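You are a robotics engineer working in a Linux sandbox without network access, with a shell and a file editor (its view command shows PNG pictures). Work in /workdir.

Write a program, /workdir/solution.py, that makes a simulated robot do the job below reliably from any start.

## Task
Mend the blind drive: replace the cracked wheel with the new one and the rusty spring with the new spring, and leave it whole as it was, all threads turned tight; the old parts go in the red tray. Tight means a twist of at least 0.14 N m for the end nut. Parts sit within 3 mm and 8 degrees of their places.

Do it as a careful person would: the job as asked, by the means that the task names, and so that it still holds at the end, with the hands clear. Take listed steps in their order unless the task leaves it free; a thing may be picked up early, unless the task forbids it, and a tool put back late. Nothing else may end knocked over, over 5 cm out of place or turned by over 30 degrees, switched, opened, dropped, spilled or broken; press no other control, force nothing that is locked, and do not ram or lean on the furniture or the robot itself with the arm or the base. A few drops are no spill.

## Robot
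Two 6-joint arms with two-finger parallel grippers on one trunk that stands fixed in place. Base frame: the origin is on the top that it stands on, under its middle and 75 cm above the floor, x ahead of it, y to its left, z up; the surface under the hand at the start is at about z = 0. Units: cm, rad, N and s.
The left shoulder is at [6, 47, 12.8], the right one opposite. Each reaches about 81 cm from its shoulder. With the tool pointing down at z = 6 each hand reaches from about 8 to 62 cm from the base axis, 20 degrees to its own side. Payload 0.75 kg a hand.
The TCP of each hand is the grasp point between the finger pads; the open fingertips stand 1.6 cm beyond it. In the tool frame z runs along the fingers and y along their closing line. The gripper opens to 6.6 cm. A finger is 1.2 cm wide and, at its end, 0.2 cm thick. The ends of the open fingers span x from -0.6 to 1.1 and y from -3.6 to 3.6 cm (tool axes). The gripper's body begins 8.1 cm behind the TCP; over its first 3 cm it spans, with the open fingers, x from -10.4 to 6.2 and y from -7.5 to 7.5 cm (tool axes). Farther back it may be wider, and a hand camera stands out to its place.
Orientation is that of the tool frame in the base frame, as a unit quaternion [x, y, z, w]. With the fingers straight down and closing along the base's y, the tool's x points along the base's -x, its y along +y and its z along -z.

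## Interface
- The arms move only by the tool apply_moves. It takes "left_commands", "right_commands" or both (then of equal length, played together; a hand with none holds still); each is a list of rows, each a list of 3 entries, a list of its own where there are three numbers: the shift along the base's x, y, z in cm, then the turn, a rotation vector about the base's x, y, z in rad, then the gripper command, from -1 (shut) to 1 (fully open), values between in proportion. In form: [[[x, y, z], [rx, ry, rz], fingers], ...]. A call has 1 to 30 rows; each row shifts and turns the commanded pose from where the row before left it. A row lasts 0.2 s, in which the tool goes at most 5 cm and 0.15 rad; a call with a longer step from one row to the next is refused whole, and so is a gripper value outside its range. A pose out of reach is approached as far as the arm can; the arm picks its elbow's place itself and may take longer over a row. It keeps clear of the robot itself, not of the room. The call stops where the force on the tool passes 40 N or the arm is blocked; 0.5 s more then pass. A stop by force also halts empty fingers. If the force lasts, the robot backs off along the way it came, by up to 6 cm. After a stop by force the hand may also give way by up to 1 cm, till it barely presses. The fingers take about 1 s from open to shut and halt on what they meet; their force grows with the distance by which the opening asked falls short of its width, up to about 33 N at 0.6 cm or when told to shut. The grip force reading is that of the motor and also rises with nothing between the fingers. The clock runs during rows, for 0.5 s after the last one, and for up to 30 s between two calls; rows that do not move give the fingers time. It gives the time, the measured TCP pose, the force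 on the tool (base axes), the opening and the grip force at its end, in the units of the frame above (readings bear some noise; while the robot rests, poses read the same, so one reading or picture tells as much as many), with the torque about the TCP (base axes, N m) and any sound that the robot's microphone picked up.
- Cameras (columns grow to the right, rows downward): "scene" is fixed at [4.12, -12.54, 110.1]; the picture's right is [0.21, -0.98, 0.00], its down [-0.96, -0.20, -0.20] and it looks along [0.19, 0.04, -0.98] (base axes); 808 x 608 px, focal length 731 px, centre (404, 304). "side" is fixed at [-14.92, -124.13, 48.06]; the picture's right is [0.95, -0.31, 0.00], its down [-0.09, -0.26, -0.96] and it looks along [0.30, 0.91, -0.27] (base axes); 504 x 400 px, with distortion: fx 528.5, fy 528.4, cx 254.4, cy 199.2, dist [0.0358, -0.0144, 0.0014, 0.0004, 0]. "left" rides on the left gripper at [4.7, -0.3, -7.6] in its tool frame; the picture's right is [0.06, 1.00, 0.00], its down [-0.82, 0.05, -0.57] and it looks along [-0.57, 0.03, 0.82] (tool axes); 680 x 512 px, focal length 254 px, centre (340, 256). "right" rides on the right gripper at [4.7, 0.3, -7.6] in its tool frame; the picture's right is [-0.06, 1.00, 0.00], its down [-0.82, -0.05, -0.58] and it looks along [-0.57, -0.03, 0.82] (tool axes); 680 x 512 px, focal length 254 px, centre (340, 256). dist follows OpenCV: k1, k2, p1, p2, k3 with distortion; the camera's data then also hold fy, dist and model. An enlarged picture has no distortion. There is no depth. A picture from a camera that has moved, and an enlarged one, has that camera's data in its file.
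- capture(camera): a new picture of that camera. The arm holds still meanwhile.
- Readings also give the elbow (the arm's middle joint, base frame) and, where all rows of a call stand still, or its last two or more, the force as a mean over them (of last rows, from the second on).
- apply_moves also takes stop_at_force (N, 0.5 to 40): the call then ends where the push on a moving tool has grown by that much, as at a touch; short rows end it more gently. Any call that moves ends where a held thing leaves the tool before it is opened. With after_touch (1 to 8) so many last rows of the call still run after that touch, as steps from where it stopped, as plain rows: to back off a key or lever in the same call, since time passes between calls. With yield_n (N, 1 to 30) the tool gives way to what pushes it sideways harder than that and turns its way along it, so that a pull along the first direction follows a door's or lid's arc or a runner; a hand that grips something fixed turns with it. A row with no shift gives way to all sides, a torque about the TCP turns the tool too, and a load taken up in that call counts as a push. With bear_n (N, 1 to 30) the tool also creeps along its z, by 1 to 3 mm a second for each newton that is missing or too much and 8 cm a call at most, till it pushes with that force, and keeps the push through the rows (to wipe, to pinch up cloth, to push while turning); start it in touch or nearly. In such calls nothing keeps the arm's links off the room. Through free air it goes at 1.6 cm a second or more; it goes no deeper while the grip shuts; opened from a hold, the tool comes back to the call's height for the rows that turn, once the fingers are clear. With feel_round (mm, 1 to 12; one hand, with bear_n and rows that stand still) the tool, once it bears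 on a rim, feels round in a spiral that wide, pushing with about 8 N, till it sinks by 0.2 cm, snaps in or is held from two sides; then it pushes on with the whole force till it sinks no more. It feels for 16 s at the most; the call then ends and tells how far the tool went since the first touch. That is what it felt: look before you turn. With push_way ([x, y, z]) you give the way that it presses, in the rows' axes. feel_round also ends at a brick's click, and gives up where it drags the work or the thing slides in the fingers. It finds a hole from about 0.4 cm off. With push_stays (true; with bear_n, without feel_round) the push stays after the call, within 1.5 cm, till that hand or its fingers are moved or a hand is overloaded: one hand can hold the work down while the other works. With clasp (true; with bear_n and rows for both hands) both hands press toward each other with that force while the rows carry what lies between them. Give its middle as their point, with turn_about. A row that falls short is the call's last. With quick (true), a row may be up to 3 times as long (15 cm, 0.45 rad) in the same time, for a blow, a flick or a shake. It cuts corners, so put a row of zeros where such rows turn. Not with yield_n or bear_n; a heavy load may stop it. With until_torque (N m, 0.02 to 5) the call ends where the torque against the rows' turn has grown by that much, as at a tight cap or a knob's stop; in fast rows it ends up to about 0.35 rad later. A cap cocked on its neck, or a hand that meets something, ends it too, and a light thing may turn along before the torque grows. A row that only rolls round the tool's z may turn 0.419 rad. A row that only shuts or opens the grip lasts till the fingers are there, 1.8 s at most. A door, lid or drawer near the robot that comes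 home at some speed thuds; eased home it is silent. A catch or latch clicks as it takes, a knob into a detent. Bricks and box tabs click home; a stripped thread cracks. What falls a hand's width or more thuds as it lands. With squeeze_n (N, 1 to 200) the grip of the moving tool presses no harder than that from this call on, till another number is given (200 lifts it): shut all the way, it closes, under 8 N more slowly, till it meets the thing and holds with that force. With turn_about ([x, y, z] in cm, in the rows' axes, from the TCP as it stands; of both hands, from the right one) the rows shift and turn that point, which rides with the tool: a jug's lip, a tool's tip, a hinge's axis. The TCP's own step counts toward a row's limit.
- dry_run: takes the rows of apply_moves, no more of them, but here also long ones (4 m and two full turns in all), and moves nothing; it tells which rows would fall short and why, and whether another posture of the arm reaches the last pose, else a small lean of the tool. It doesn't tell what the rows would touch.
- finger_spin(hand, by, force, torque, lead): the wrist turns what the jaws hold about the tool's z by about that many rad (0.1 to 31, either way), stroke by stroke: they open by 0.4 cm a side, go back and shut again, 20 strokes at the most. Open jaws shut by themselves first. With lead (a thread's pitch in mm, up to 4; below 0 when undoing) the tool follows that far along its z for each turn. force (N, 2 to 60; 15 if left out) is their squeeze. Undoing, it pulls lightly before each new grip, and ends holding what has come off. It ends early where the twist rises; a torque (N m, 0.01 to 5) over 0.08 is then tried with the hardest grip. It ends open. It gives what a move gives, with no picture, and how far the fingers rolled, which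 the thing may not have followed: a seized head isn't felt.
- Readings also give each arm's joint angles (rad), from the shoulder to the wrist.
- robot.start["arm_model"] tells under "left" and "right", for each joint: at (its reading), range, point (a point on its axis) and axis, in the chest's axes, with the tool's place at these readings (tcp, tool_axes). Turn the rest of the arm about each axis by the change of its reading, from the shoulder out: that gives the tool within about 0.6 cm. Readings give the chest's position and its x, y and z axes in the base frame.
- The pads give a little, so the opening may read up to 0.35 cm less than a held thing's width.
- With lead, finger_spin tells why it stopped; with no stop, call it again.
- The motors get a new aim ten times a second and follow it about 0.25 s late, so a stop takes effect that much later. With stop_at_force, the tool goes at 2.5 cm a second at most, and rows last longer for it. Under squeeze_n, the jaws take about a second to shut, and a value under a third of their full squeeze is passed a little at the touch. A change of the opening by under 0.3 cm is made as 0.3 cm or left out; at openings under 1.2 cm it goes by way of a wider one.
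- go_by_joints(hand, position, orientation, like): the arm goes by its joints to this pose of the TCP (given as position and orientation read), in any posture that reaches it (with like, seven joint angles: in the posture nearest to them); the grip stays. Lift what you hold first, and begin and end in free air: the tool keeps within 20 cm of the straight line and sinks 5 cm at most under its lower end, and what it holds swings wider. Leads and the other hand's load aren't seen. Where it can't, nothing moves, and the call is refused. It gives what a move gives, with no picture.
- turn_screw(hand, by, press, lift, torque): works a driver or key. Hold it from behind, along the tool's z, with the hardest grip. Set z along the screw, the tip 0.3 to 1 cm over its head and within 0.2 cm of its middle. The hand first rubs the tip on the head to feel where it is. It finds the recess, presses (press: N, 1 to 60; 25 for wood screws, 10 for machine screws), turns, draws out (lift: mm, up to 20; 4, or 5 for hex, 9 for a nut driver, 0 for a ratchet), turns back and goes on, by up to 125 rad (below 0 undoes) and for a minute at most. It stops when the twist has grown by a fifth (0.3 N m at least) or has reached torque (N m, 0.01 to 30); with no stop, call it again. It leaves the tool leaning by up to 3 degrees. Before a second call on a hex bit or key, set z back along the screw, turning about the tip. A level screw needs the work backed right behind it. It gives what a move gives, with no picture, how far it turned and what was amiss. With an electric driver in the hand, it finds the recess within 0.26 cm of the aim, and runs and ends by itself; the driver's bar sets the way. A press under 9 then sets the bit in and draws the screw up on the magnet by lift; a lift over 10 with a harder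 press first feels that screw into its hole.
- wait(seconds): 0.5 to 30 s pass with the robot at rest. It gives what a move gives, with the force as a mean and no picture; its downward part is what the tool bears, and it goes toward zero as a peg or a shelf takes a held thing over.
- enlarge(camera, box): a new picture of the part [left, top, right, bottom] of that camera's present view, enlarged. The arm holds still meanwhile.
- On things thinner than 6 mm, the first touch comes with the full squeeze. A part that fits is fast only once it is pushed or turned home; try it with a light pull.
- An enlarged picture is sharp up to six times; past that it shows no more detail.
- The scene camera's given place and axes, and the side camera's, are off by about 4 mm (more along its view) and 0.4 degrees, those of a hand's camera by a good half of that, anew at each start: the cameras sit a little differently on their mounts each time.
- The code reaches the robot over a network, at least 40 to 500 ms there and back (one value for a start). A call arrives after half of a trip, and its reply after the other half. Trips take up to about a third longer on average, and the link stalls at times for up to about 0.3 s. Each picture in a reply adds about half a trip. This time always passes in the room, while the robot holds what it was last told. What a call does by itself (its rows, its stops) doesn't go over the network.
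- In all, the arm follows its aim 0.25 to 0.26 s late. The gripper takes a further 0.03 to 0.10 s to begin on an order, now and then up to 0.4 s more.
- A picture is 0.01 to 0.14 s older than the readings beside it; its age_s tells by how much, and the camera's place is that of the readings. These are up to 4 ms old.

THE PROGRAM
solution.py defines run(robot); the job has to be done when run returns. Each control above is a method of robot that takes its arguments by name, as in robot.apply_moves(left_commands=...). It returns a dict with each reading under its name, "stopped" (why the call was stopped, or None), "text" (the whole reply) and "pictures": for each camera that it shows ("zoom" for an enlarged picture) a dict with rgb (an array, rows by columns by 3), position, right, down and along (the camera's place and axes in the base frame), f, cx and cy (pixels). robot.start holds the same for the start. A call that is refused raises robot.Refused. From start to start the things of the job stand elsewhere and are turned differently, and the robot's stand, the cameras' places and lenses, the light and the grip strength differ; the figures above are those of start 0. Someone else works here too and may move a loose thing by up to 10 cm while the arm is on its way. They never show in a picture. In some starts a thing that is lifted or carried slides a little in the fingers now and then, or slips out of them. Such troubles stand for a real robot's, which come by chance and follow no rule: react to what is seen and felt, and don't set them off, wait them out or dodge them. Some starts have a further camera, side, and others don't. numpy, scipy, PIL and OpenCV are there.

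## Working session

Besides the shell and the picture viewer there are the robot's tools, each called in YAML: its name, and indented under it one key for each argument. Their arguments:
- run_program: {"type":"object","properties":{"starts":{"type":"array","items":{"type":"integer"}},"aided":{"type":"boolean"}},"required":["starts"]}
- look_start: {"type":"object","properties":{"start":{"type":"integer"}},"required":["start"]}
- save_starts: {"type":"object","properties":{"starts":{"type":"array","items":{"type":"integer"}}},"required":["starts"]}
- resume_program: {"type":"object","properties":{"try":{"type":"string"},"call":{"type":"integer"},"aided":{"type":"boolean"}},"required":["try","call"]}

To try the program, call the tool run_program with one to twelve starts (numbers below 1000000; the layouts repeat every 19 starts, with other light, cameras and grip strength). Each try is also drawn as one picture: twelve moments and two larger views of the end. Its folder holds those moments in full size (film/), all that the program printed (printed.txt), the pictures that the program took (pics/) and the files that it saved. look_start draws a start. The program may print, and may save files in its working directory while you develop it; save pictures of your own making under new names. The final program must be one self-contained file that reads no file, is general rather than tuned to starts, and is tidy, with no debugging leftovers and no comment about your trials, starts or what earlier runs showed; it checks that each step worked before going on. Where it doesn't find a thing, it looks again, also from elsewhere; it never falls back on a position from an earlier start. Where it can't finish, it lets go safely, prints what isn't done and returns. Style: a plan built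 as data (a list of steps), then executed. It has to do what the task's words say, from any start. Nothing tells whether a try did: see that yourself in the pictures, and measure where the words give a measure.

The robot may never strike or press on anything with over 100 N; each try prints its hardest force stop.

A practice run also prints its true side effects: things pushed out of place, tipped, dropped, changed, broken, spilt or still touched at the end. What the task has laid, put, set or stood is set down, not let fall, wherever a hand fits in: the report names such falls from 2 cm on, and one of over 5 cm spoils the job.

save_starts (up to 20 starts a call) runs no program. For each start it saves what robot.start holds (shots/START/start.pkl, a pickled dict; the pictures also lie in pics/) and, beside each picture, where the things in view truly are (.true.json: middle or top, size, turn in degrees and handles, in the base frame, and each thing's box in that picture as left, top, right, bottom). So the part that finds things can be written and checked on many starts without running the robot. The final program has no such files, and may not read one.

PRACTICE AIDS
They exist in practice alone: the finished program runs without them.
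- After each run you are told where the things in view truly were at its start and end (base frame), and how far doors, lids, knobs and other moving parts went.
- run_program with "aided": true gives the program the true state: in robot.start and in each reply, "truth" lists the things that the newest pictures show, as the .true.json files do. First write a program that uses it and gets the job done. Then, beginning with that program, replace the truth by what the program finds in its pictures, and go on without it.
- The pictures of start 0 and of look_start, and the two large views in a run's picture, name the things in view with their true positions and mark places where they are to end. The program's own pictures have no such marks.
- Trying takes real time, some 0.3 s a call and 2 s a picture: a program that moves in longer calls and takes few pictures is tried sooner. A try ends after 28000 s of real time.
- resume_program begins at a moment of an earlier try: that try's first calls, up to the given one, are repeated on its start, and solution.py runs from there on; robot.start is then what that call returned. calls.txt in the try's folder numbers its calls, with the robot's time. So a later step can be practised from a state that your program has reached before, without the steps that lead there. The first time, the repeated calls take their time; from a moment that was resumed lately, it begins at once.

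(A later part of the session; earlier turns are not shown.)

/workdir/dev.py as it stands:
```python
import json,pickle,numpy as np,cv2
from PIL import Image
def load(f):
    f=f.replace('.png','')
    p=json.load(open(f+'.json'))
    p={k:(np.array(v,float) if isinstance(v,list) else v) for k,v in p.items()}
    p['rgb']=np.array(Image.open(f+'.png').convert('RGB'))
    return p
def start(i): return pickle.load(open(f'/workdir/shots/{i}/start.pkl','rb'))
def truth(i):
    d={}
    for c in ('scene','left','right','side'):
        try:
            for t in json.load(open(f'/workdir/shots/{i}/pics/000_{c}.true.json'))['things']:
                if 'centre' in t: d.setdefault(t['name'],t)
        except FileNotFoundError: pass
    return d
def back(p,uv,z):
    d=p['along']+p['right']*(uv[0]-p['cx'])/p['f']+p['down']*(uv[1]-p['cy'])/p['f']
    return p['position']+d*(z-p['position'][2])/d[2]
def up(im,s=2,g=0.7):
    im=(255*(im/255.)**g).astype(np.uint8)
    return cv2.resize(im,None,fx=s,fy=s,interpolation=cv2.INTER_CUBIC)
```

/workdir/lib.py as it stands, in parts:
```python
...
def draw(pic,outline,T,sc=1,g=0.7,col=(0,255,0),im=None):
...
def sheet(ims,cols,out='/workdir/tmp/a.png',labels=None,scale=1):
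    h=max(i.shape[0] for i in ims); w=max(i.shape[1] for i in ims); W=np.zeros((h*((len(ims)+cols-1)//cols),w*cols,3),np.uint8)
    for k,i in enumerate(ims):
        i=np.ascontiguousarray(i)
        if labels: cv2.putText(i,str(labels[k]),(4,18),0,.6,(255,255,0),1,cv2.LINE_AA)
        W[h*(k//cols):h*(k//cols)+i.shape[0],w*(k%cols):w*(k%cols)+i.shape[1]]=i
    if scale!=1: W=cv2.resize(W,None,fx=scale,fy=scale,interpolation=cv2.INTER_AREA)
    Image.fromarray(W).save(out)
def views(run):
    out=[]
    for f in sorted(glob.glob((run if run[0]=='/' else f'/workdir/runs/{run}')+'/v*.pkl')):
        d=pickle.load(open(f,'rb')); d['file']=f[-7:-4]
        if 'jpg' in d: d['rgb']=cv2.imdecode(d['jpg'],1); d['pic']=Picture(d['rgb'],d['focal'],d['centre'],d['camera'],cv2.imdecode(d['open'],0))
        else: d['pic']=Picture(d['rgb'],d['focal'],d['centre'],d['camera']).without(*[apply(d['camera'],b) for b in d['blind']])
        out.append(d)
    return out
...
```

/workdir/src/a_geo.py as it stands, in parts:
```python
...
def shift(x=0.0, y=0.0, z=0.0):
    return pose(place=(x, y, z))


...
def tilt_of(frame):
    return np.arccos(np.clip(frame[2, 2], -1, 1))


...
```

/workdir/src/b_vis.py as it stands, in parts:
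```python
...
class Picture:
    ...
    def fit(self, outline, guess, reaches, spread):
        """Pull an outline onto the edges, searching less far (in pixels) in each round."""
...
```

```bash
cd /workdir && for r in 28 57 45 24 29 41; do echo "--- $r"; awk '/===== cracked wheel pin/{f=1} /===== cracked wheel hand/{f=0} f' runs/016_start$r/trace.txt | cut -c1-150 | head -$([ $r = 28 ] && echo 75 || echo 16); done
```

```text
--- 28
[187] ===== cracked wheel pin -> tray
[188] r move [ 27.76 -43.72  21.  ]  miss [-2.  -0.7  2.7  0.  -0.8  0.1] F [ 0.  0. -3.] open 6.59
[189] l move [37.09  5.38 14.11]  miss [ 0.9  0.8 -2.   0.5  0.1 -0.3] F [ 3. -3.  1.] open 6.57
[190]    see block 0.96 409 at [37.08  5.36  0.61] tilt [-0.  0.] off [-0.1 -0.2  0.1 -0.  -0.  -0. ]
[190]    see cracked wheel see_on_pin 0.84 190 at [37.1   5.37  3.36] tilt [-1.3  0.7] off [ 0.2  0.1 -0.4 -0.7 -1.3 -0. ]
[191] l move [37.07  5.37  8.58]  miss [-1.   0.7 -7.3  0.4  0.5 -0.3] F [0. 0. 2.] open 4.26
[192] l move [37.07  5.37  7.38]  miss [ 0.1  0.5 -1.7  0.   0.   0.1] F [ 2. -1.  2.] open 4.26
[193] l move [37.07  5.37  6.68]  miss [0.2 0.1 0.  0.2 0.1 0.1] F [-0.  0.  1.] open 4.26
[194] l move [37.07  5.37  6.38]  miss [ 0.  -1.2  1.4 -0.3 -0.1 -0.2] F [ 1. -1.  2.] open 4.26
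[195] l move [37.07  5.37  6.38]  miss [-0.4 -0.  -1.3 -0.1  0.1 -0.2] F [ 0. -1.  1.] open 4.26
[196] l fingers (0,) 2.67
[198] l move [37.02  5.45  7.74] touch miss [-0.9 -0.4 -4.8  0.2  0.3 -0.1] F [-0. -2. -3.] open 2.67
[199] l move [37.02  5.45  8.95] touch miss [-0.8 -0.6 -5.5  0.3  0.4 -0. ] F [-0. -1. -2.] open 2.67
[200] l move [37.02  5.45 10.64] touch miss [-0.5 -0.8 -5.9  0.7  0.6  0.1] F [-1.  0. -4.] open 2.67
[201]    see guard 0.14 14 [ 0.2 -0.3  0.   0.   0.   0. ]
[202] l move [37.02  5.45  8.84] touch miss [-0.7 -0.8 -0.7  0.2  0.1  0.3] F [ 4. -5. -1.] open 2.67
[203] l move [37.02  5.45  7.64] touch miss [-1.  -0.9 -0.8  0.2  0.   0. ] F [-1. -0.  1.] open 2.67
[204] l roll 1.00 to 0.929 went [-1.2 -1.  -2.5] twist 0.077 F [-1.  0. -0.] open 2.65 False
[205] l roll -1.80 to -0.851 went [ 2.3  1.9 -0.5] twist -0.088 F [-1.  1. -0.] open 2.65 False
[206] l roll 0.80 to -0.068 went [-1.2 -0.4 -0.1] twist 0.032 F [-2.  0.  1.] open 2.65 False
[207] l move [37.02  5.45  8.95] touch miss [-0.9 -0.2 -7.1  0.6  0.6  0.2] F [-1. -0. -4.] open 2.65
[208] l move [37.02  5.45 10.64] touch miss [-0.5 -0.5 -6.8  0.6  0.7  0. ] F [-1. -0. -3.] open 2.65
[209]    see guard 0.13 13 [ 0.2 -0.3  0.   0.   0.   0. ]
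[210] l move [37.02  5.45  8.8 ] touch miss [-1.1 -0.7 -1.5  0.3  0.   0.2] F [ 4. -6. -0.] open 2.65
[211] l move [37.02  5.45  7.64] touch miss [-1.1 -0.6 -1.8  0.3 -0.  -0. ] F [-0. -2. -0.] open 2.65
[212] l roll 1.00 to 0.930 went [-1.1 -1.1 -1.2] twist 0.088 F [-4.  1. -1.] open 2.65 False
[213] l roll -1.80 to -0.854 went [ 2.1  1.9 -0.6] twist -0.091 F [-1. -0.  0.] open 2.65 False
[214] l roll 0.80 to -0.073 went [-1.2 -0.5 -0.5] twist 0.039 F [-2. -0. -0.] open 2.65 False
[215] l move [37.02  5.45  8.93] touch miss [-0.8  0.1 -6.3  0.6  0.7  0.4] F [-1. -2. -3.] open 2.65
[216] l move [37.02  5.45 10.64] touch miss [-0.8 -0.4 -5.2  0.7  0.9  0.2] F [-1. -0. -2.] open 2.65
[217]    see guard 0.16 16 [ 0.3 -0.5  0.   0.   0.   0. ]
[218] l move [37.02  5.45  8.89] touch miss [-0.7 -0.5 -0.8  0.4  0.1  0.1] F [ 4. -6.  1.] open 2.65
[219] l move [37.02  5.45  7.64] touch miss [-0.9 -0.6 -1.3  0.2  0.1  0.1] F [-1. -1.  2.] open 2.65
[220] l roll 1.00 to 0.932 went [-1.3 -1.3 -3.1] twist 0.075 F [-4.  2. -1.] open 2.65 False
[221] l roll -1.80 to -0.851 went [ 2.2  2.2 -0.6] twist -0.075 F [-1.  1. -1.] open 2.65 False
[222] l roll 0.80 to -0.064 went [-1.3 -0.4 -0.3] twist 0.054 F [-3.  1. -1.] open 2.65 False
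[223] l move [37.02  5.45  8.88] touch miss [-1.1 -0.1 -5.2  0.5  0.5  0.3] F [ 0. -1. -4.] open 2.65
[224] l move [37.02  5.45 10.64] touch miss [-0.8  0.2 -5.4  0.6  0.4  0. ] F [-1. -1. -4.] open 2.65
[225]    see guard 0.19 19 [ 0.5 -0.2  0.   0.   0.  -0. ]
[226] l move [37.02  5.45  8.86] touch miss [-0.8 -0.4  3.   0.1  0.   0.1] F [ 1. -1.  2.] open 2.65
[227] l move [37.02  5.45  7.64] touch miss [-1.1 -0.1 -0.8  0.3  0.3  0. ] F [-0. -1.  2.] open 2.65
[228] l roll 1.00 to 0.938 went [-0.6 -1.8 -2.8] twist 0.036 F [ 1. -3.  2.] open 2.65 False
[229] l roll -1.80 to -0.849 went [ 1.9  2.4 -1.1] twist -0.058 F [-0. -2.  1.] open 2.65 False
[230] l roll 0.80 to -0.059 went [-1.6 -0.6  0.1] twist 0.057 F [-3.  3. -2.] open 2.65 False
[231] l move [37.02  5.45  6.77] touch miss [-1.3 -0.3 -0.4 -0.1  0.3  0.2] F [ 1. -4.  2.] open 2.65
[232] l move [37.02  5.45  6.36] touch miss [-1.1 -0.4 -0.6  0.1  0.3  0.3] F [-0. -2.  2.] open 2.65
[233] l move [37.02  5.45  5.96] touch miss [-1.2 -0.4  2.1  0.1  0.3 -0. ] F [-3.  1.  7.] open 2.65
[234] l move [37.02  5.45  5.55] touch miss [-1.1 -0.6  5.8 -0.1  0.3 -0. ] F [-2. -2. 13.] open 2.65
[236] l fingers (4.0,) 4.03
[237] l move [36.88  5.38 13.51]  miss [ 0.9  0.1 -4.3  0.4  0.4  0.4] F [-1.  0. -2.] open 4.03
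[238] l fingers (np.float64(5.23),) 5.25
[239] l move [37.    5.34 16.5 ] touch miss [ 0.4 -0.2  2.4 -0.2 -0.   0.4] F [-6.  6. -2.] open 5.25
[239] ===== cracked wheel likely pin -> tray
[240] l move [37.07  5.37 14.11]  miss [1.2 0.  1.7 0.2 0.1 0.6] F [ 4. -5.  1.] open 6.59
[241]    see block 0.92 393 at [37.11  5.39  0.6 ] tilt [ 0. -0.] off [ 0.4  0.2 -0.   0.   0.   0. ]
[241]    see cracked wheel see_on_pin 0.83 188 at [37.15  5.36  3.37] tilt [-0.8  1.1] off [ 1.5  0.4 -0.4 -1.1 -0.8  0. ]
[241] ===== cracked wheel pin -> tray
[242] l move [37.11  5.39 14.11]  miss [ 0.2  0.3 -1.3  0.2  0.1 -0. ] F [ 6. -6.  2.] open 6.59
[243]    see block 0.92 392 at [37.12  5.41  0.62] tilt [ 0. -0.] off [ 0.1  0.1  0.2  0.   0.  -0. ]
[243]    see cracked wheel see_on_pin 0.80 181 at [37.16  5.37  3.38] tilt [-0.6  1.4] off [-0.  -0.1  0.1 -1.4 -0.6  0. ]
[244] l move [37.12  5.4   8.58]  miss [-1.9  0.8 -1.8  0.   0.2 -0.2] F [-2.  3. -0.] open 4.07
[245] l move [37.12  5.4   7.38]  miss [ 0.4 -1.3  1.9 -0.2 -0.2  0. ] F [ 0. -2.  2.] open 4.07
[246] l move [37.12  5.4   6.68]  miss [ 0.6  0.4  1.1 -0.3  0.1 -0. ] F [ 0. -1.  1.] open 4.07
[247] l move [37.12  5.4   6.38]  miss [-0.   0.7 -0.6 -0.1  0.1  0. ] F [-0.  1.  1.] open 4.07
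[248] l fingers (0,) 2.67
[250] l move [37.07  5.46  7.71] touch miss [-0.8 -0.8 -2.4 -0.   0.1  0.1] F [-1.  0. -3.] open 2.67
[251] l move [37.07  5.46  9.04] touch miss [-0.9 -0.8 -4.   0.2  0.3  0.1] F [-1. -0. -3.] open 2.67
[252] l move [37.07  5.46 10.61] touch miss [-0.9 -0.8 -3.8  0.2  0.2 -0.1] F [-1. -1. -3.] open 2.67
[253]    see guard 0.15 16 [ 0.1 -0.1 -0.   0.   0.   0. ]
[254] l move [37.07  5.46  8.91] touch miss [-1.1 -0.9  0.7 -0.1  0.  -0.1] F [ 0. -1.  1.] open 2.67
[255] l move [37.07  5.46  7.61] touch miss [-1.2 -1.1  0.1 -0.1  0.  -0.1] F [ 0. -1.  2.] open 2.67
[256] l roll 1.00 to 0.935 went [-0.6 -0.6 -1.7] twist 0.068 F [ 0. -3.  2.] open 2.67 False
[257] l roll -1.80 to -0.850 went [ 1.2  1.2 -1.4] twist -0.046 F [-3.  2. -0.] open 2.67 False
[258] l roll 0.80 to -0.064 went [-0.6 -0.3 -0.4] twist 0.063 F [-1.  1. -0.] open 2.67 False
[259] l move [37.07  5.46  8.94] touch miss [-0.8 -1.  -4.2  0.4  0.3  0.1] F [-0. -0. -4.] open 2.67
--- 57
[187] ===== cracked wheel pin -> tray
[188] r move [ 27.75 -43.73  21.  ]  miss [ 1.3  0.  -0.9 -0.   0.3  0.5] F [-2.  1. -2.] open 6.6
[189] l move [36.18 15.95 14.11]  miss [ 1.8  1.4 -6.9  0.4  0.5  0.3] F [-0.  0.  2.] open 6.56
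[190]    see block 0.96 406 at [36.18 15.91  0.57] tilt [0.1 0.1] off [ 0.2 -0.4 -0.3 -0.1  0.1 -0.1]
[190]    see cracked wheel see_on_pin 0.83 190 at [36.19 15.9   3.35] tilt [-0.4  1.6] off [ 0.2 -0.2 -0.5 -1.6 -0.4 -0. ]
[191] l move [36.17 15.93  8.58]  miss [-0.3 -1.  -0.6  0.   0.2  0.1] F [ 2. -1.  1.] open 4.18
[192] l move [36.17 15.93  7.38]  miss [ 0.8  0.1  1.8 -0.2  0.1  0. ] F [ 0. -1.  2.] open 4.18
[193] l move [36.17 15.93  6.68]  miss [ 0.5  1.7 -0.3  0.1 -0.   0.2] F [ 1. -0.  2.] open 4.18
[194] l move [36.17 15.93  6.38]  miss [-0.3  1.2  0.4  0.  -0.1  0.1] F [ 2. -0.  2.] open 4.18
[195] l move [36.17 15.93  6.38]  miss [-0.5  0.3 -0.2  0.2  0.3  0.1] F [-3.  4.  0.] open 4.18
[196] l fingers (0,) 2.64
[198] l move [36.24 15.85  7.96] touch miss [ 0.1 -0.1  0.2  0.1  0.3 -0.2] F [-2.  1. -3.] open 2.64
[199] l move [36.24 15.85  9.42] touch miss [-0.  -0.1 -1.8  0.3  0.3  0. ] F [-1. -0. -4.] open 2.64
[200] l move [36.24 15.85 10.86] touch miss [-0.1 -0.3  0.   0.3  0.2 -0.1] F [ 0.  0. -2.] open 2.64
[201]    see guard 0.92 103 [-0. -0.  0.  0. -0. -0.]
[202] l move [36.24 15.85 12.72] touch miss [1.2 1.  0.3 0.2 0.1 0.1] F [-1. -0. -4.] open 2.64
--- 45
[189] ===== cracked wheel pin -> tray
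[190] r move [ 27.72 -43.7   21.  ]  miss [-2.5 -0.4  3.7  0.  -0.7  0.1] F [-0.  1. -2.] open 6.61
[191] l move [34.27  9.21 14.11]  miss [ -1.4  -0.4 -11.9   1.    0.7  -0.1] F [ 0. -0.  3.] open 6.58
[192]    see block 0.99 417 at [34.27  9.21  0.58] tilt [0. 0.] off [ 0.1  0.1 -0.2 -0.   0.  -0. ]
[192]    see cracked wheel see_on_pin 0.81 183 at [34.27  9.2   3.37] tilt [-0.7  1.1] off [ 0.2 -0.2 -0.3 -1.1 -0.7 -0. ]
[193] l move [34.25  9.23  8.58]  miss [-0.8 -0.1 -1.4  0.   0.2 -0. ] F [ 2. -1.  1.] open 4.17
[194] l move [34.25  9.23  7.38]  miss [ 0.4  0.1  2.4 -0.2  0.  -0. ] F [-0. -2.  2.] open 4.17
[195] l move [34.25  9.23  6.68]  miss [ 1.1 -0.3  0.1 -0.1  0.1  0.6] F [ 1. -0.  2.] open 4.17
[196] l move [34.25  9.23  6.38]  miss [ 1.5 -0.2  0.2  0.2  0.2  0.5] F [1. 0. 1.] open 4.17
[197] l move [34.25  9.23  6.38]  miss [ 0.1  0.3 -1.3  0.1 -0.   0.1] F [ 3. -4. -0.] open 4.17
[198] l fingers (0,) 2.66
[200] l move [34.23  9.25  7.88] touch miss [-0.  -0.5  1.  -0.4 -0.2 -0.4] F [ 0.  1. -2.] open 2.66
[201] l move [34.23  9.25  9.38] touch miss [ 0.  -1.  -0.7 -0.2 -0.  -0. ] F [ 0.  1. -4.] open 2.66
[202] l move [34.23  9.25 10.78] touch miss [-0.1 -0.9  0.2 -0.3 -0.1  0.1] F [ 1.  0. -4.] open 2.66
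[203]    see guard 0.81 91 [ 0.2  0.  -0.1 -0.   0.  -0. ]
[204] l move [34.23  9.25 12.68] touch miss [-0.2 -1.2  0.1 -0.4 -0.1  0. ] F [ 1.  0. -2.] open 2.66
--- 24
[166] ===== cracked wheel pin -> tray
[167] r move [27.41 -4.65 14.11]  miss [-0.   1.7 -6.4 -0.4  0.3 -0.1] F [0. 2. 1.] open 6.57
[168]    see block 0.96 402 at [27.41 -4.65  0.61] tilt [ 0.1 -0.1] off [ 0.2 -0.1  0.1  0.1  0.1 -0. ]
[168]    see cracked wheel see_on_pin 0.80 181 at [27.43 -4.67  3.41] tilt [-1.1  0.2] off [-0.  -0.2  0.1 -0.2 -1.1 -0. ]
[169] r move [27.43 -4.66  8.58]  miss [-0.2  0.7  0.2 -0.  -0.   0.3] F [-0. -0.  1.] open 4.19
[170] r move [27.43 -4.66  7.38]  miss [-1.   0.4  0.4 -0.   0.1 -0.1] F [-0.  0.  2.] open 4.19
[171] r move [27.43 -4.66  6.68]  miss [-0.9  0.3 -0.2  0.3 -0.1 -0.2] F [0. 1. 2.] open 4.19
[172] r move [27.43 -4.66  6.38]  miss [-1.2 -0.5 -1.5 -0.2  0.3 -0.1] F [-3. -4.  0.] open 4.19
[173] r move [27.43 -4.66  6.38]  miss [-0.4  0.3 -1.3 -0.1  0.   0. ] F [-0.  1. -2.] open 4.19
[174] r fingers (0,) 2.65
[176] r move [27.45 -4.58  7.99] touch miss [ 0.5 -0.1 -1.8 -0.1  0.2 -0. ] F [-0.  1. -2.] open 2.65
[177] r move [27.45 -4.58  9.35] touch miss [ 0.3 -0.3 -3.5 -0.3  0.   0.1] F [ 0.  2. -3.] open 2.65
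[178] r move [27.45 -4.58 10.89] touch miss [ 0.3 -0.4 -3.4 -0.2  0.2 -0.1] F [-1.  0. -2.] open 2.65
[179]    see guard 0.93 95 [-0.4  0.  -0.1 -0.  -0.   0. ]
[180] r move [27.45 -4.58 12.53] touch miss [ 2.2 -0.  -3.  -0.4  0.2 -0.1] F [ 1.  1. -2.] open 2.65
[181] r move [27.45 -4.58 14.52] touch miss [ 2.3  0.4 -3.2 -0.3  0.1 -0.1] F [ 0.  0. -3.] open 2.65
--- 29
[159] ===== cracked wheel pin -> tray
[160] r move [24.34 -9.16 14.11]  miss [ 0.2 -0.  -1.7 -0.1  0.1 -0.1] F [ 1. -0.  2.] open 6.58
[161]    see block 0.95 403 at [24.37 -9.19  0.61] tilt [-0.1  0. ] off [ 0.2 -0.2  0.1 -0.  -0.1 -0.1]
[161]    see cracked wheel see_on_pin 0.76 171 at [24.37 -9.15  3.38] tilt [-0.1 -1.1] off [ 0.1  0.3 -0.2  1.1 -0.1 -0. ]
[162] r move [24.36 -9.18  8.58]  miss [ 0.2  0.1 -0.2 -0.3  0.1 -0.2] F [1. 1. 1.] open 4.17
[163] r move [24.36 -9.18  7.38]  miss [-0.  -0.7  0.7  0.3 -0.1 -0.1] F [-0.  1.  2.] open 4.17
[164] r move [24.36 -9.18  6.68]  miss [ 0.2 -0.1 -1.4  0.3 -0.1 -0.1] F [0. 1. 1.] open 4.17
[165] r move [24.36 -9.18  6.38]  miss [ 0.3  0.8  0.2 -0.1  0.1 -0. ] F [-2. -5. -0.] open 4.17
[166] r fingers (0,) 2.66
[168] r move [24.42 -9.05  8.01] touch miss [-0.3 -0.2 -3.3 -0.4  0.   0. ] F [ 1.  0. -2.] open 2.66
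[169] r move [24.42 -9.05  9.29] touch miss [-0.3  0.1 -3.8 -0.5  0.2  0. ] F [-1. -1. -2.] open 2.66
[170] r move [24.42 -9.05 10.91] touch miss [-0.3  0.1 -3.9 -0.6  0.3  0. ] F [-1.  1. -3.] open 2.66
[171]    see guard 0.95 95 [ 0.2  0.1 -0.  -0.   0.  -0. ]
[172] r move [24.42 -9.05 12.53] touch miss [-0.2 -0.2 -3.2 -0.6  0.3 -0. ] F [-0.  1. -4.] open 2.66
[173] r move [24.42 -9.05 14.53] touch miss [-0.4 -0.1 -2.4 -0.5  0.4  0. ] F [-1. -0. -2.] open 2.66
[174] r move [24.42 -9.05 16.53] touch miss [-0.3 -0.3 -3.6 -0.4  0.2  0. ] F [ 1.  0. -3.] open 2.66
--- 41
[176] ===== cracked wheel pin -> tray
[177] r move [25.26 -4.05 14.11]  miss [-0.6  0.6 -6.9 -0.5  0.2  0.1] F [1. 2. 1.] open 6.59
[178]    see block 0.94 395 at [25.25 -4.05  0.6 ] tilt [-0.   0.1] off [-0.1  0.1  0.  -0.1 -0.   0. ]
[178]    see cracked wheel see_on_pin 0.76 170 at [25.28 -4.01  3.36] tilt [-1.5 -0.9] off [ 0.3  0.3 -0.4  0.9 -1.5 -0. ]
[179] r move [25.25 -4.04  8.58]  miss [-0.6  1.   0.9 -0.1 -0.1  0.2] F [1. 0. 2.] open 4.18
[180] r move [25.25 -4.04  7.38]  miss [-0.8  0.5 -0.4 -0.   0.1 -0. ] F [0. 1. 3.] open 4.18
[181] r move [25.25 -4.04  6.68]  miss [ 0.2  0.1  0.1  0.1 -0.2  0.1] F [0. 1. 2.] open 4.18
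[182] r move [25.25 -4.04  6.38]  miss [-0.1 -0.8 -0.4  0.1 -0.1  0.1] F [-0.  1.  2.] open 4.18
[183] r fingers (0,) 2.63
[185] r move [25.19 -4.19  7.74] touch miss [-0.7  0.2 -3.6 -0.4  0.1 -0.1] F [ 0.  1. -3.] open 2.63
[186] r move [25.18 -4.19  9.01] touch miss [-0.6  0.5 -4.  -0.6  0.2 -0. ] F [-0.  2. -3.] open 2.63
[187] r move [25.18 -4.19 10.64] touch miss [-0.5  0.4 -4.5 -0.9  0.3  0. ] F [-1.  1. -3.] open 2.63
[188]    see guard 0.12 13 [ 0.1  0.3  0.  -0.   0.   0. ]
[189] r move [25.19 -4.19  8.92] touch miss [-0.7  0.6  1.9 -0.  -0.1 -0. ] F [1. 0. 2.] open 2.63
[190] r move [25.18 -4.19  7.64] touch miss [-0.6  0.7  0.4 -0.2 -0.  -0. ] F [ 0. -0.  1.] open 2.63
[191] r roll 1.00 to 0.955 went [ 1.7 -0.4 -2.3] twist 0.049 F [1. 0. 1.] open 2.63 False
```

```bash
cd /workdir && cat runs/017_start28/printed.txt | cut -c1-200; head -60 runs/017_start28/trace.txt | cut -c1-150
```

```text
[201 318s] slow [('chain g', 3.9, -60.0, 0), ('cracked', 6.2, -61.0, 0)] [0.3, -1.8, -3.9]
[212 335s] twist [('chain g', 3.9, 19.0, 0), ('cracked', 5.6, 19.0, 1)] [2.3, -1.8, -2.9]
[223 354s] spin [('chain g', 3.9, 18.0, 0), ('cracked', 6.6, -113.0, 1)] [2.9, -3.5, -3.3]
[237 380s] soft [('chain g', 3.9, 18.0, 0), ('cracked', 6.1, -113.0, 0)] [-1.7, 0.5, -3.9]
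[250 393s] fast [('chain g', 3.9, 18.0, 0), ('cracked', 6.1, -109.0, 0)] [-1.4, 0.8, -2.0]
[259 404s] error Refused('row 1 steps farther than a row can; nothing moved')
[271 425s] slow [('chain g', 3.9, 18.0, 0), ('cracked', 6.3, -108.0, 0)] [0.5, -2.6, -1.4]
[282 442s] twist [('chain g', 4.7, 91.0, 10), ('cracked', 6.0, -28.0, 1)] [0.7, -1.5, -5.2]
[293 460s] spin [('chain g', 3.9, 90.0, 0), ('cracked', 6.7, -160.0, 0)] [3.5, -6.9, -1.1]
[305 484s] soft [('chain g', 3.9, 90.0, 0), ('cracked', 6.2, -160.0, 0)] [-0.4, -0.5, -2.7]
[316 495s] fast [('chain g', 3.9, 90.0, 0), ('cracked', 6.0, -161.0, 1)] [-0.5, -0.5, -2.6]
[326 507s] error Refused('row 1 steps farther than a row can; nothing moved')
[335 525s] slow [('chain g', 3.9, 92.0, 0), ('cracked', 6.3, -154.0, 0)] [-1.1, 0.2, -3.5]
[347 544s] twist [('chain g', 5.2, 167.0, 1), ('cracked', 6.0, -73.0, 1)] [-2.6, 0.5, -0.9]
[359 562s] spin [('chain g', 5.5, 36.0, 0), ('cracked', 6.4, 156.0, 0)] [4.8, -4.5, -2.8]
[374 590s] soft [('chain g', 3.9, 37.0, 0), ('cracked', 6.5, 157.0, 0)] [-0.5, -0.7, -2.4]
[386 602s] fast [('chain g', 5.4, 37.0, 0), ('cracked', 6.3, 157.0, 0)] [-0.6, -0.5, -3.4]
[396 614s] error Refused('row 1 steps farther than a row can; nothing moved')
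[407 635s] slow [('chain g', 3.9, 38.0, 0), ('cracked', 6.2, 159.0, 0)] [-1.3, 0.1, -3.1]
[418 652s] twist [('chain g', 3.9, 38.0, 0), ('cracked', 5.7, -120.0, 1)] [-0.2, -1.1, -2.5]
[431 672s] spin [('chain g', 5.1, -103.0, 1), ('cracked', 5.9, 107.0, 1)] [1.1, -3.7, -0.4]
[445 697s] soft [('chain g', 3.9, -102.0, 0), ('cracked', 6.2, 108.0, 1)] [-1.9, 0.5, -3.2]
[457 710s] fast [('chain g', 5.4, -101.0, 0), ('cracked', 6.3, 109.0, 0)] [1.0, 1.2, -3.3]
[466 720s] error Refused('row 1 steps farther than a row can; nothing moved')
[476 740s] slow [('chain g', 3.9, -74.0, 0), ('cracked', 6.5, 136.0, 0)] [-1.1, 0.4, -2.6]
[487 757s] twist [('chain g', 3.9, -74.0, 0), ('cracked', 5.6, -143.0, 0)] [1.5, -1.9, -2.3]
[498 775s] spin [('chain g', 4.5, 139.0, 1), ('cracked', 5.4, 79.0, 1)] [2.0, -4.8, -3.7]
[511 799s] soft [('chain g', 3.9, 140.0, 0), ('cracked', 6.4, 80.0, 0)] [0.0, -1.8, -3.4]
[525 814s] fast [('chain g', 3.9, 140.0, 0), ('cracked', 6.3, 82.0, 0)] [-1.4, 0.5, -4.3]
[535 825s] error Refused('row 1 steps farther than a row can; nothing moved')
[188] r move [ 27.76 -43.72  21.  ]  miss [-1.9 -0.6  3.6  0.  -0.8  0.2] F [-2. -0. -3.] open 6.59
[189] l move [37.09  5.38 14.11]  miss [ 0.3  0.8 -6.   0.5  0.4 -0. ] F [ 4. -4.  1.] open 6.57
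[190]    see block 0.95 406 at [37.08  5.34  0.61] tilt [-0.  0.] off [-0.1 -0.3  0.1 -0.  -0.  -0.1]
[190]    see cracked wheel see_on_pin 0.84 189 at [37.1   5.36  3.36] tilt [-1.4  0.7] off [ 0.2 -0.  -0.4 -0.7 -1.4  0. ]
[191] l roll 0.06 to -0.008 went [-0.3  0.1  0. ] twist 0.082 F [0. 0. 1.] open 6.57 False
[192] l move [37.08  5.36  8.58]  miss [-0.5  0.5 -3.3  0.2  0.3  0. ] F [-0.  0.  3.] open 4.26
[193] l move [37.08  5.36  7.38]  miss [ 0.2 -0.3  0.6 -0.   0.1 -0. ] F [-0.  0.  2.] open 4.26
[194] l move [37.08  5.36  6.68]  miss [ 0.3 -0.7  0.   0.2  0.2 -0.1] F [ 0. -1.  2.] open 4.26
[195] l move [37.08  5.36  6.38]  miss [ 0.5  0.2 -2.4  0.2  0.1 -0.1] F [ 6. -5.  0.] open 4.26
[196] l move [37.08  5.36  6.38]  miss [-0.1  0.7 -2.1  0.3  0.  -0.1] F [ 4. -5. -1.] open 4.26
[197] l move [37.08  5.36  6.38]  miss [ 0.1  0.6 -0.1  0.1 -0.  -0.1] F [-0.  0. -2.] open 4.26
[198] l fingers (0,) 2.69
[200] l move [37.1   5.31  8.11] touch miss [-0.4 -0.9 -1.8  0.   0.2 -0.1] F [ 0. -2. -4.] open 2.69
[202] l move [37.1   5.31  6.61] touch miss [-0.8 -1.2  0.1 -0.3 -0.1 -0.1] F [-1. -1.  2.] open 2.69
[203] l move [37.1   5.31  6.31] touch miss [-0.6 -1.3  1.5 -0.3 -0.1 -0.1] F [-2.  0.  7.] open 2.69
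[204] l move [37.1   5.31  6.01] touch miss [-0.6 -1.4  4.4 -0.4 -0.2 -0.1] F [-1. -1. 12.] open 2.69
[206] l fingers (4.0,) 3.99
[207] l roll -0.64 to -0.687 went [-0.2  0.4  0.1] twist -0.068 F [-1.  1. -1.] open 3.99 False
[208] l move [37.08  5.36  6.68]  miss [ 1.2 -0.5  3.  -0.1 -0.2  0.2] F [-4.  6. -0.] open 3.99
[209] l move [37.08  5.36  6.38]  miss [ 0.3 -0.9 -0.7 -0.2  0.1  0.1] F [ 0. -0.  2.] open 3.99
[210] l fingers (0,) 2.71
[211] l roll 1.40 to 0.634 went [-1.9 -0.7  9.4] twist 0.128 F [ 2. -2. -3.] open 2.71 False
[213] l move [37.1   5.36  6.18] touch miss [-2.2 -1.   1.   0.5  0.1 -0.2] F [ 3. -5.  0.] open 2.71
[214] l move [37.1   5.36  5.88] touch miss [-2.1 -1.1  2.3  0.2 -0.1 -0.1] F [ 2. -4.  3.] open 2.71
[215] l move [37.1   5.36  5.58] touch miss [-2.2 -1.2  5.   0.1 -0.1 -0.3] F [-3.  3.  8.] open 2.71
[217] l fingers (4.0,) 3.99
[218] l roll -2.63 to -1.998 went [-1.4 -1.8  0.1] twist -0.056 F [-1.  2. -1.] open 3.99 False
[219] l move [37.08  5.36  6.68]  miss [ 0.5 -0.5 -0.5 -0.2  0.2  0.3] F [-0. -1. -2.] open 3.99
[220] l move [37.08  5.36  6.38]  miss [ 0.8 -0.  -0.6 -0.1 -0.1 -0.2] F [ 4. -4. -0.] open 3.99
[221] l fingers (0,) 2.67
[222] l roll 4.00 to 1.942 went [-2.1 -1.1 18.5] twist 0.046 F [ 3. -4. -3.] open 2.67 False
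[224] l move [37.08  5.35  6.45] touch miss [-1.8 -1.7  0.8  0.   0.2 -0.1] F [ 0. -2.  2.] open 2.67
[225] l move [37.08  5.35  6.15] touch miss [-1.5 -1.9  1.6  0.   0.2 -0. ] F [ 0. -2.  5.] open 2.67
[226] l move [37.08  5.35  5.85] touch miss [-1.6 -2.2  4.3 -0.2  0.1 -0.1] F [ 2. -3. 10.] open 2.67
[228] l fingers (4.0,) 3.97
[229] l roll -1.93 to 0.011 went [ 1.4 -2.5  0. ] twist -0.054 F [ 3. -4.  0.] open 3.97 False
[230] l move [37.08  5.36  6.68]  miss [ 0.3  0.8  0.4  0.2 -0.2  0.4] F [ 0.  0. -2.] open 3.97
[231] l move [37.08  5.36  6.38]  miss [-1.1  0.4  0.2  0.   0.  -0.3] F [ 0. -1.  2.] open 3.97
[232] l move [37.08  5.36  6.38]  miss [-0.5  0.8 -1.1  0.2 -0.1 -0.1] F [-3.  5.  0.] open 3.97
[233] l move [37.08  5.36  6.38]  miss [ 0.  -0.6 -0.2  0.1 -0.  -0.1] F [-5.  5. -1.] open 3.97
[234] l fingers (0,) 2.75
[236] l move [37.12  5.29  7.95] touch miss [-0.6 -0.8 -1.7  0.1  0.2 -0.1] F [-2.  0. -4.] open 2.75
[238] l move [37.12  5.29  6.45] touch miss [-0.8 -0.8  0.5  0.1  0.2 -0.1] F [-1. -0.  2.] open 2.75
[239] l move [37.12  5.29  6.15] touch miss [-0.6 -1.   1.6  0.1  0.2 -0.1] F [ 0. -2.  6.] open 2.75
[240] l move [37.12  5.29  5.85] touch miss [-0.4 -1.3  4.2 -0.2 -0.   0.3] F [ 2. -2.  6.] open 2.75
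[242] l fingers (4.0,) 3.95
[243] l roll 0.05 to -0.009 went [-0.4  0.2  0.6] twist 0.030 F [-2.  4. -1.] open 3.95 False
[244] l move [37.08  5.36  6.68]  miss [-1.4 -0.3 -1.9  0.5  0.1  0. ] F [ 2. -4. -1.] open 3.95
[245] l move [37.08  5.36  6.38]  miss [-0.6 -0.7  2.6  0.1 -0.  -0.2] F [ 1. -1. -1.] open 3.95
[246] l move [37.08  5.36  6.38]  miss [ 0.7 -1.7  0.  -0.3 -0.4  0.1] F [ 4. -6.  0.] open 3.95
[247] l move [37.08  5.36  6.38]  miss [0.2 0.7 0.  0.  0.  0. ] F [-0.  0. -2.] open 3.95
[248] l fingers (0,) 2.69
[249] l move [37.08  5.38  8.04] touch miss [-0.6 -0.6 -2.4  0.1  0.2  0. ] F [-1.  1. -2.] open 2.69
[251] l move [37.08  5.38  6.54] touch miss [-1.  -0.7 -1.6  0.1  0.2 -0.1] F [-1. -1.  6.] open 2.69
[252] l move [37.08  5.38  6.24] touch miss [-0.9 -0.8  1.3  0.1  0.1 -0. ] F [ 2. -5.  4.] open 2.69
[253] l move [37.08  5.38  5.94] touch miss [-0.9 -0.9  4.2 -0.2 -0.  -0.2] F [-2.  0. 10.] open 2.69
[255] l fingers (4.0,) 3.99
[256] l roll -0.64 to -0.694 went [ 0.3 -0.   0.1] twist -0.057 F [-2.  1.  0.] open 3.99 False
[257] l move [37.08  5.36  6.68]  miss [ 0.2  0.5 -2.8  0.  -0.2  0.2] F [-4.  4.  0.] open 3.99
[258] l move [37.08  5.36  6.38]  miss [ 0.2  0.4  1.  -0.1 -0.1  0.1] F [-5.  5. -1.] open 3.99
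```

```bash
cd /workdir && cat > tmp/guard.py <<'E'
import sys; sys.path.insert(0,'/workdir')
from lib import *
ims=[];L=[]
for run in('016_start28','016_start41'):
    for v in views(run):
        if v['tag']=='guard':
            p=v['pic']; best=max(((p.fit(guard_outline,v['pose']@shift(z=z),(5,4,3,2),(.05,.05,.1,.02,.02,.003))) for z in np.arange(0,5,.2)),key=lambda f:f.count)
            print(run,v['call'],'%.2f'%v['support'],best.count,'rise %.2f'%(inv(v['pose'])@best.pose)[2,3],np.degrees(tilt_of(best.pose)).round(1))
            ims.append(draw(p,guard_outline,best.pose)); L.append(v['call'])
sheet(ims,4,labels=L,scale=.9)
E
python3 tmp/guard.py; awk '/===== cracked wheel pin/{f=1} /===== cracked wheel hand/{f=0} f' runs/016_start28/trace.txt | tail -28 | cut -c1-150;  awk '/===== cracked wheel pin/{f=1} /===== cracked wheel hand/{f=0} f' runs/016_start41/trace.txt | tail -14 | cut -c1-150
```

```text
016_start28 201 0.14 48 rise 2.56 0.4
016_start28 209 0.13 48 rise 2.54 0.6
016_start28 217 0.16 45 rise 2.62 0.4
016_start28 225 0.19 40 rise 2.59 1.0
016_start28 253 0.15 46 rise 4.09 0.1
016_start28 261 0.10 51 rise 2.77 0.1
016_start28 269 0.09 50 rise 2.81 0.1
016_start28 277 0.78 79 rise -0.02 0.0
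016_start41 188 0.12 52 rise 2.77 0.5
016_start41 196 0.93 102 rise -0.01 0.1
[256] l roll 1.00 to 0.935 went [-0.6 -0.6 -1.7] twist 0.068 F [ 0. -3.  2.] open 2.67 False
[257] l roll -1.80 to -0.850 went [ 1.2  1.2 -1.4] twist -0.046 F [-3.  2. -0.] open 2.67 False
[258] l roll 0.80 to -0.064 went [-0.6 -0.3 -0.4] twist 0.063 F [-1.  1. -0.] open 2.67 False
[259] l move [37.07  5.46  8.94] touch miss [-0.8 -1.  -4.2  0.4  0.3  0.1] F [-0. -0. -4.] open 2.67
[260] l move [37.07  5.46 10.61] touch miss [-0.6 -0.7 -3.7  0.4  0.3  0. ] F [-0.  0. -4.] open 2.65
[261]    see guard 0.10 11 [ 0.2 -0.1  0.   0.   0.  -0. ]
[262] l move [37.07  5.46  8.92] touch miss [-1.  -0.9  2.4 -0.2  0.1  0. ] F [ 3. -4.  2.] open 2.65
[263] l move [37.07  5.46  7.61] touch miss [-1.  -0.9  0.7 -0.2  0.1 -0. ] F [-2. -0.  2.] open 2.65
[264] l roll 1.00 to 0.930 went [-0.5 -1.  -2.6] twist 0.037 F [ 0. -1.  0.] open 2.65 False
[265] l roll -1.80 to -0.854 went [ 1.1  1.5 -0.8] twist -0.074 F [-2.  2. -1.] open 2.65 False
[266] l roll 0.80 to -0.071 went [-0.8 -0.3 -0.1] twist 0.080 F [-0. -0. -1.] open 2.65 False
[267] l move [37.07  5.46  8.96] touch miss [-1.3 -0.4 -3.4  0.3  0.2  0. ] F [-1. -1. -3.] open 2.65
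[268] l move [37.07  5.46 10.61] touch miss [-0.7 -0.9 -2.7  0.3  0.2  0. ] F [-1.  1. -3.] open 2.65
[269]    see guard 0.09 9 [-0.  -0.3  0.   0.   0.  -0. ]
[270] l move [37.07  5.46  8.96] touch miss [-1.  -0.9  2.5 -0.   0.  -0.1] F [-1. -1.  1.] open 2.65
[271] l move [37.07  5.46  7.61] touch miss [-1.1 -1.1  0.3 -0.1  0.1 -0.2] F [-1.  0.  2.] open 2.65
[272] l roll 1.00 to 0.916 went [-0.5 -0.7 -2.8] twist 0.097 F [ 1. -3. -0.] open 2.65 False
[273] l roll -1.80 to -0.869 went [ 1.   1.4 -1.2] twist -0.065 F [-1. -1. -1.] open 2.65 False
[274] l roll 0.80 to -0.087 went [-1.   0.   0.1] twist 0.075 F [-2.  1. -2.] open 2.65 False
[275] l move [37.07  5.46  8.92] touch miss [-0.9 -0.6 -3.2  0.5  0.3  0.4] F [ 1. -3. -3.] open 2.65
[276] l move [37.07  5.46 10.61] touch miss [-0.8 -0.7 -4.2  0.7  0.6  0. ] F [-2.  2. -4.] open 2.65
[277]    see guard 0.78 81 [-0.  -0.2 -0.   0.  -0.   0. ]
[278] l move [37.07  5.46 11.68] touch miss [-0.6 -0.6 -3.6  0.5  0.4  0. ] F [-1.  0. -3.] open 2.65
[279] l move [37.07  5.46 13.19] touch miss [-0.5 -0.5 -1.8  0.3  0.3  0.1] F [-1.  0. -2.] open 2.65
[280] l move [37.07  5.46 14.71] touch miss [ 0.1 -0.6 -2.2  0.2  0.2  0.1] F [-0.  0. -3.] open 2.65
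[281] l move [37.07  5.46 16.23] touch miss [ 0.6 -1.   2.8 -0.3 -0.2 -0.1] F [-2.  2. -3.] open 2.65
[282]    see block 0.91 236 at [37.15  5.45  0.59] tilt [ 0.1 -0.5] off [ 0.4 -0.3 -0.1  0.5  0.1  0.1]
[282]    see cracked wheel see_in_hand 0.93 174 at [37.29  5.28 13.77] tilt [-0.6  0.9] off [ 0.7 -0.5 -0.3 -0.7 -0.5 -0. ]
[189] r move [25.19 -4.19  8.92] touch miss [-0.7  0.6  1.9 -0.  -0.1 -0. ] F [1. 0. 2.] open 2.63
[190] r move [25.18 -4.19  7.64] touch miss [-0.6  0.7  0.4 -0.2 -0.  -0. ] F [ 0. -0.  1.] open 2.63
[191] r roll 1.00 to 0.955 went [ 1.7 -0.4 -2.3] twist 0.049 F [1. 0. 1.] open 2.63 False
[192] r roll -1.80 to -0.835 went [-3.   0.9 -0.6] twist -0.038 F [-1.  1.  0.] open 2.63 False
[193] r roll 0.80 to -0.050 went [ 1.  -0.9 -0.2] twist 0.037 F [ 0.  1. -0.] open 2.63 False
[194] r move [25.18 -4.19  9.  ] touch miss [-0.8  0.4 -2.8 -0.5  0.1  0. ] F [ 1.  0. -2.] open 2.63
[195] r move [25.18 -4.19 10.64] touch miss [-0.3  0.8 -4.2 -0.7  0.1 -0. ] F [-0.  1. -3.] open 2.63
[196]    see guard 0.93 102 [-0.  -0.1 -0.   0.  -0.   0. ]
[197] r move [25.18 -4.19 11.72] touch miss [-0.2  0.9 -4.4 -0.8  0.2 -0.1] F [-0.  1. -2.] open 2.63
[198] r move [25.18 -4.19 13.24] touch miss [-0.5  1.3 -3.8 -0.7  0.3 -0.1] F [-0. -1. -2.] open 2.63
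[199] r move [25.18 -4.19 14.75] touch miss [-0.2  1.9 -3.2 -0.5  0.1 -0. ] F [ 0.  0. -3.] open 2.63
[200] r move [25.18 -4.19 16.26] touch miss [ 0.1  1.6 -1.9 -0.5  0.2 -0.2] F [ 1.  2. -2.] open 2.63
[201]    see block 0.91 225 at [25.25 -4.03  0.6 ] tilt [ 0.4 -0.3] off [ 0.6 -0.4  0.   0.3  0.4 -0.1]
[201]    see cracked wheel see_in_hand 0.88 162 at [25.29 -3.89 13.31] tilt [-0.2  0.4] off [ 0.3  0.1 -0.2  0.1 -0.4  0. ]
```

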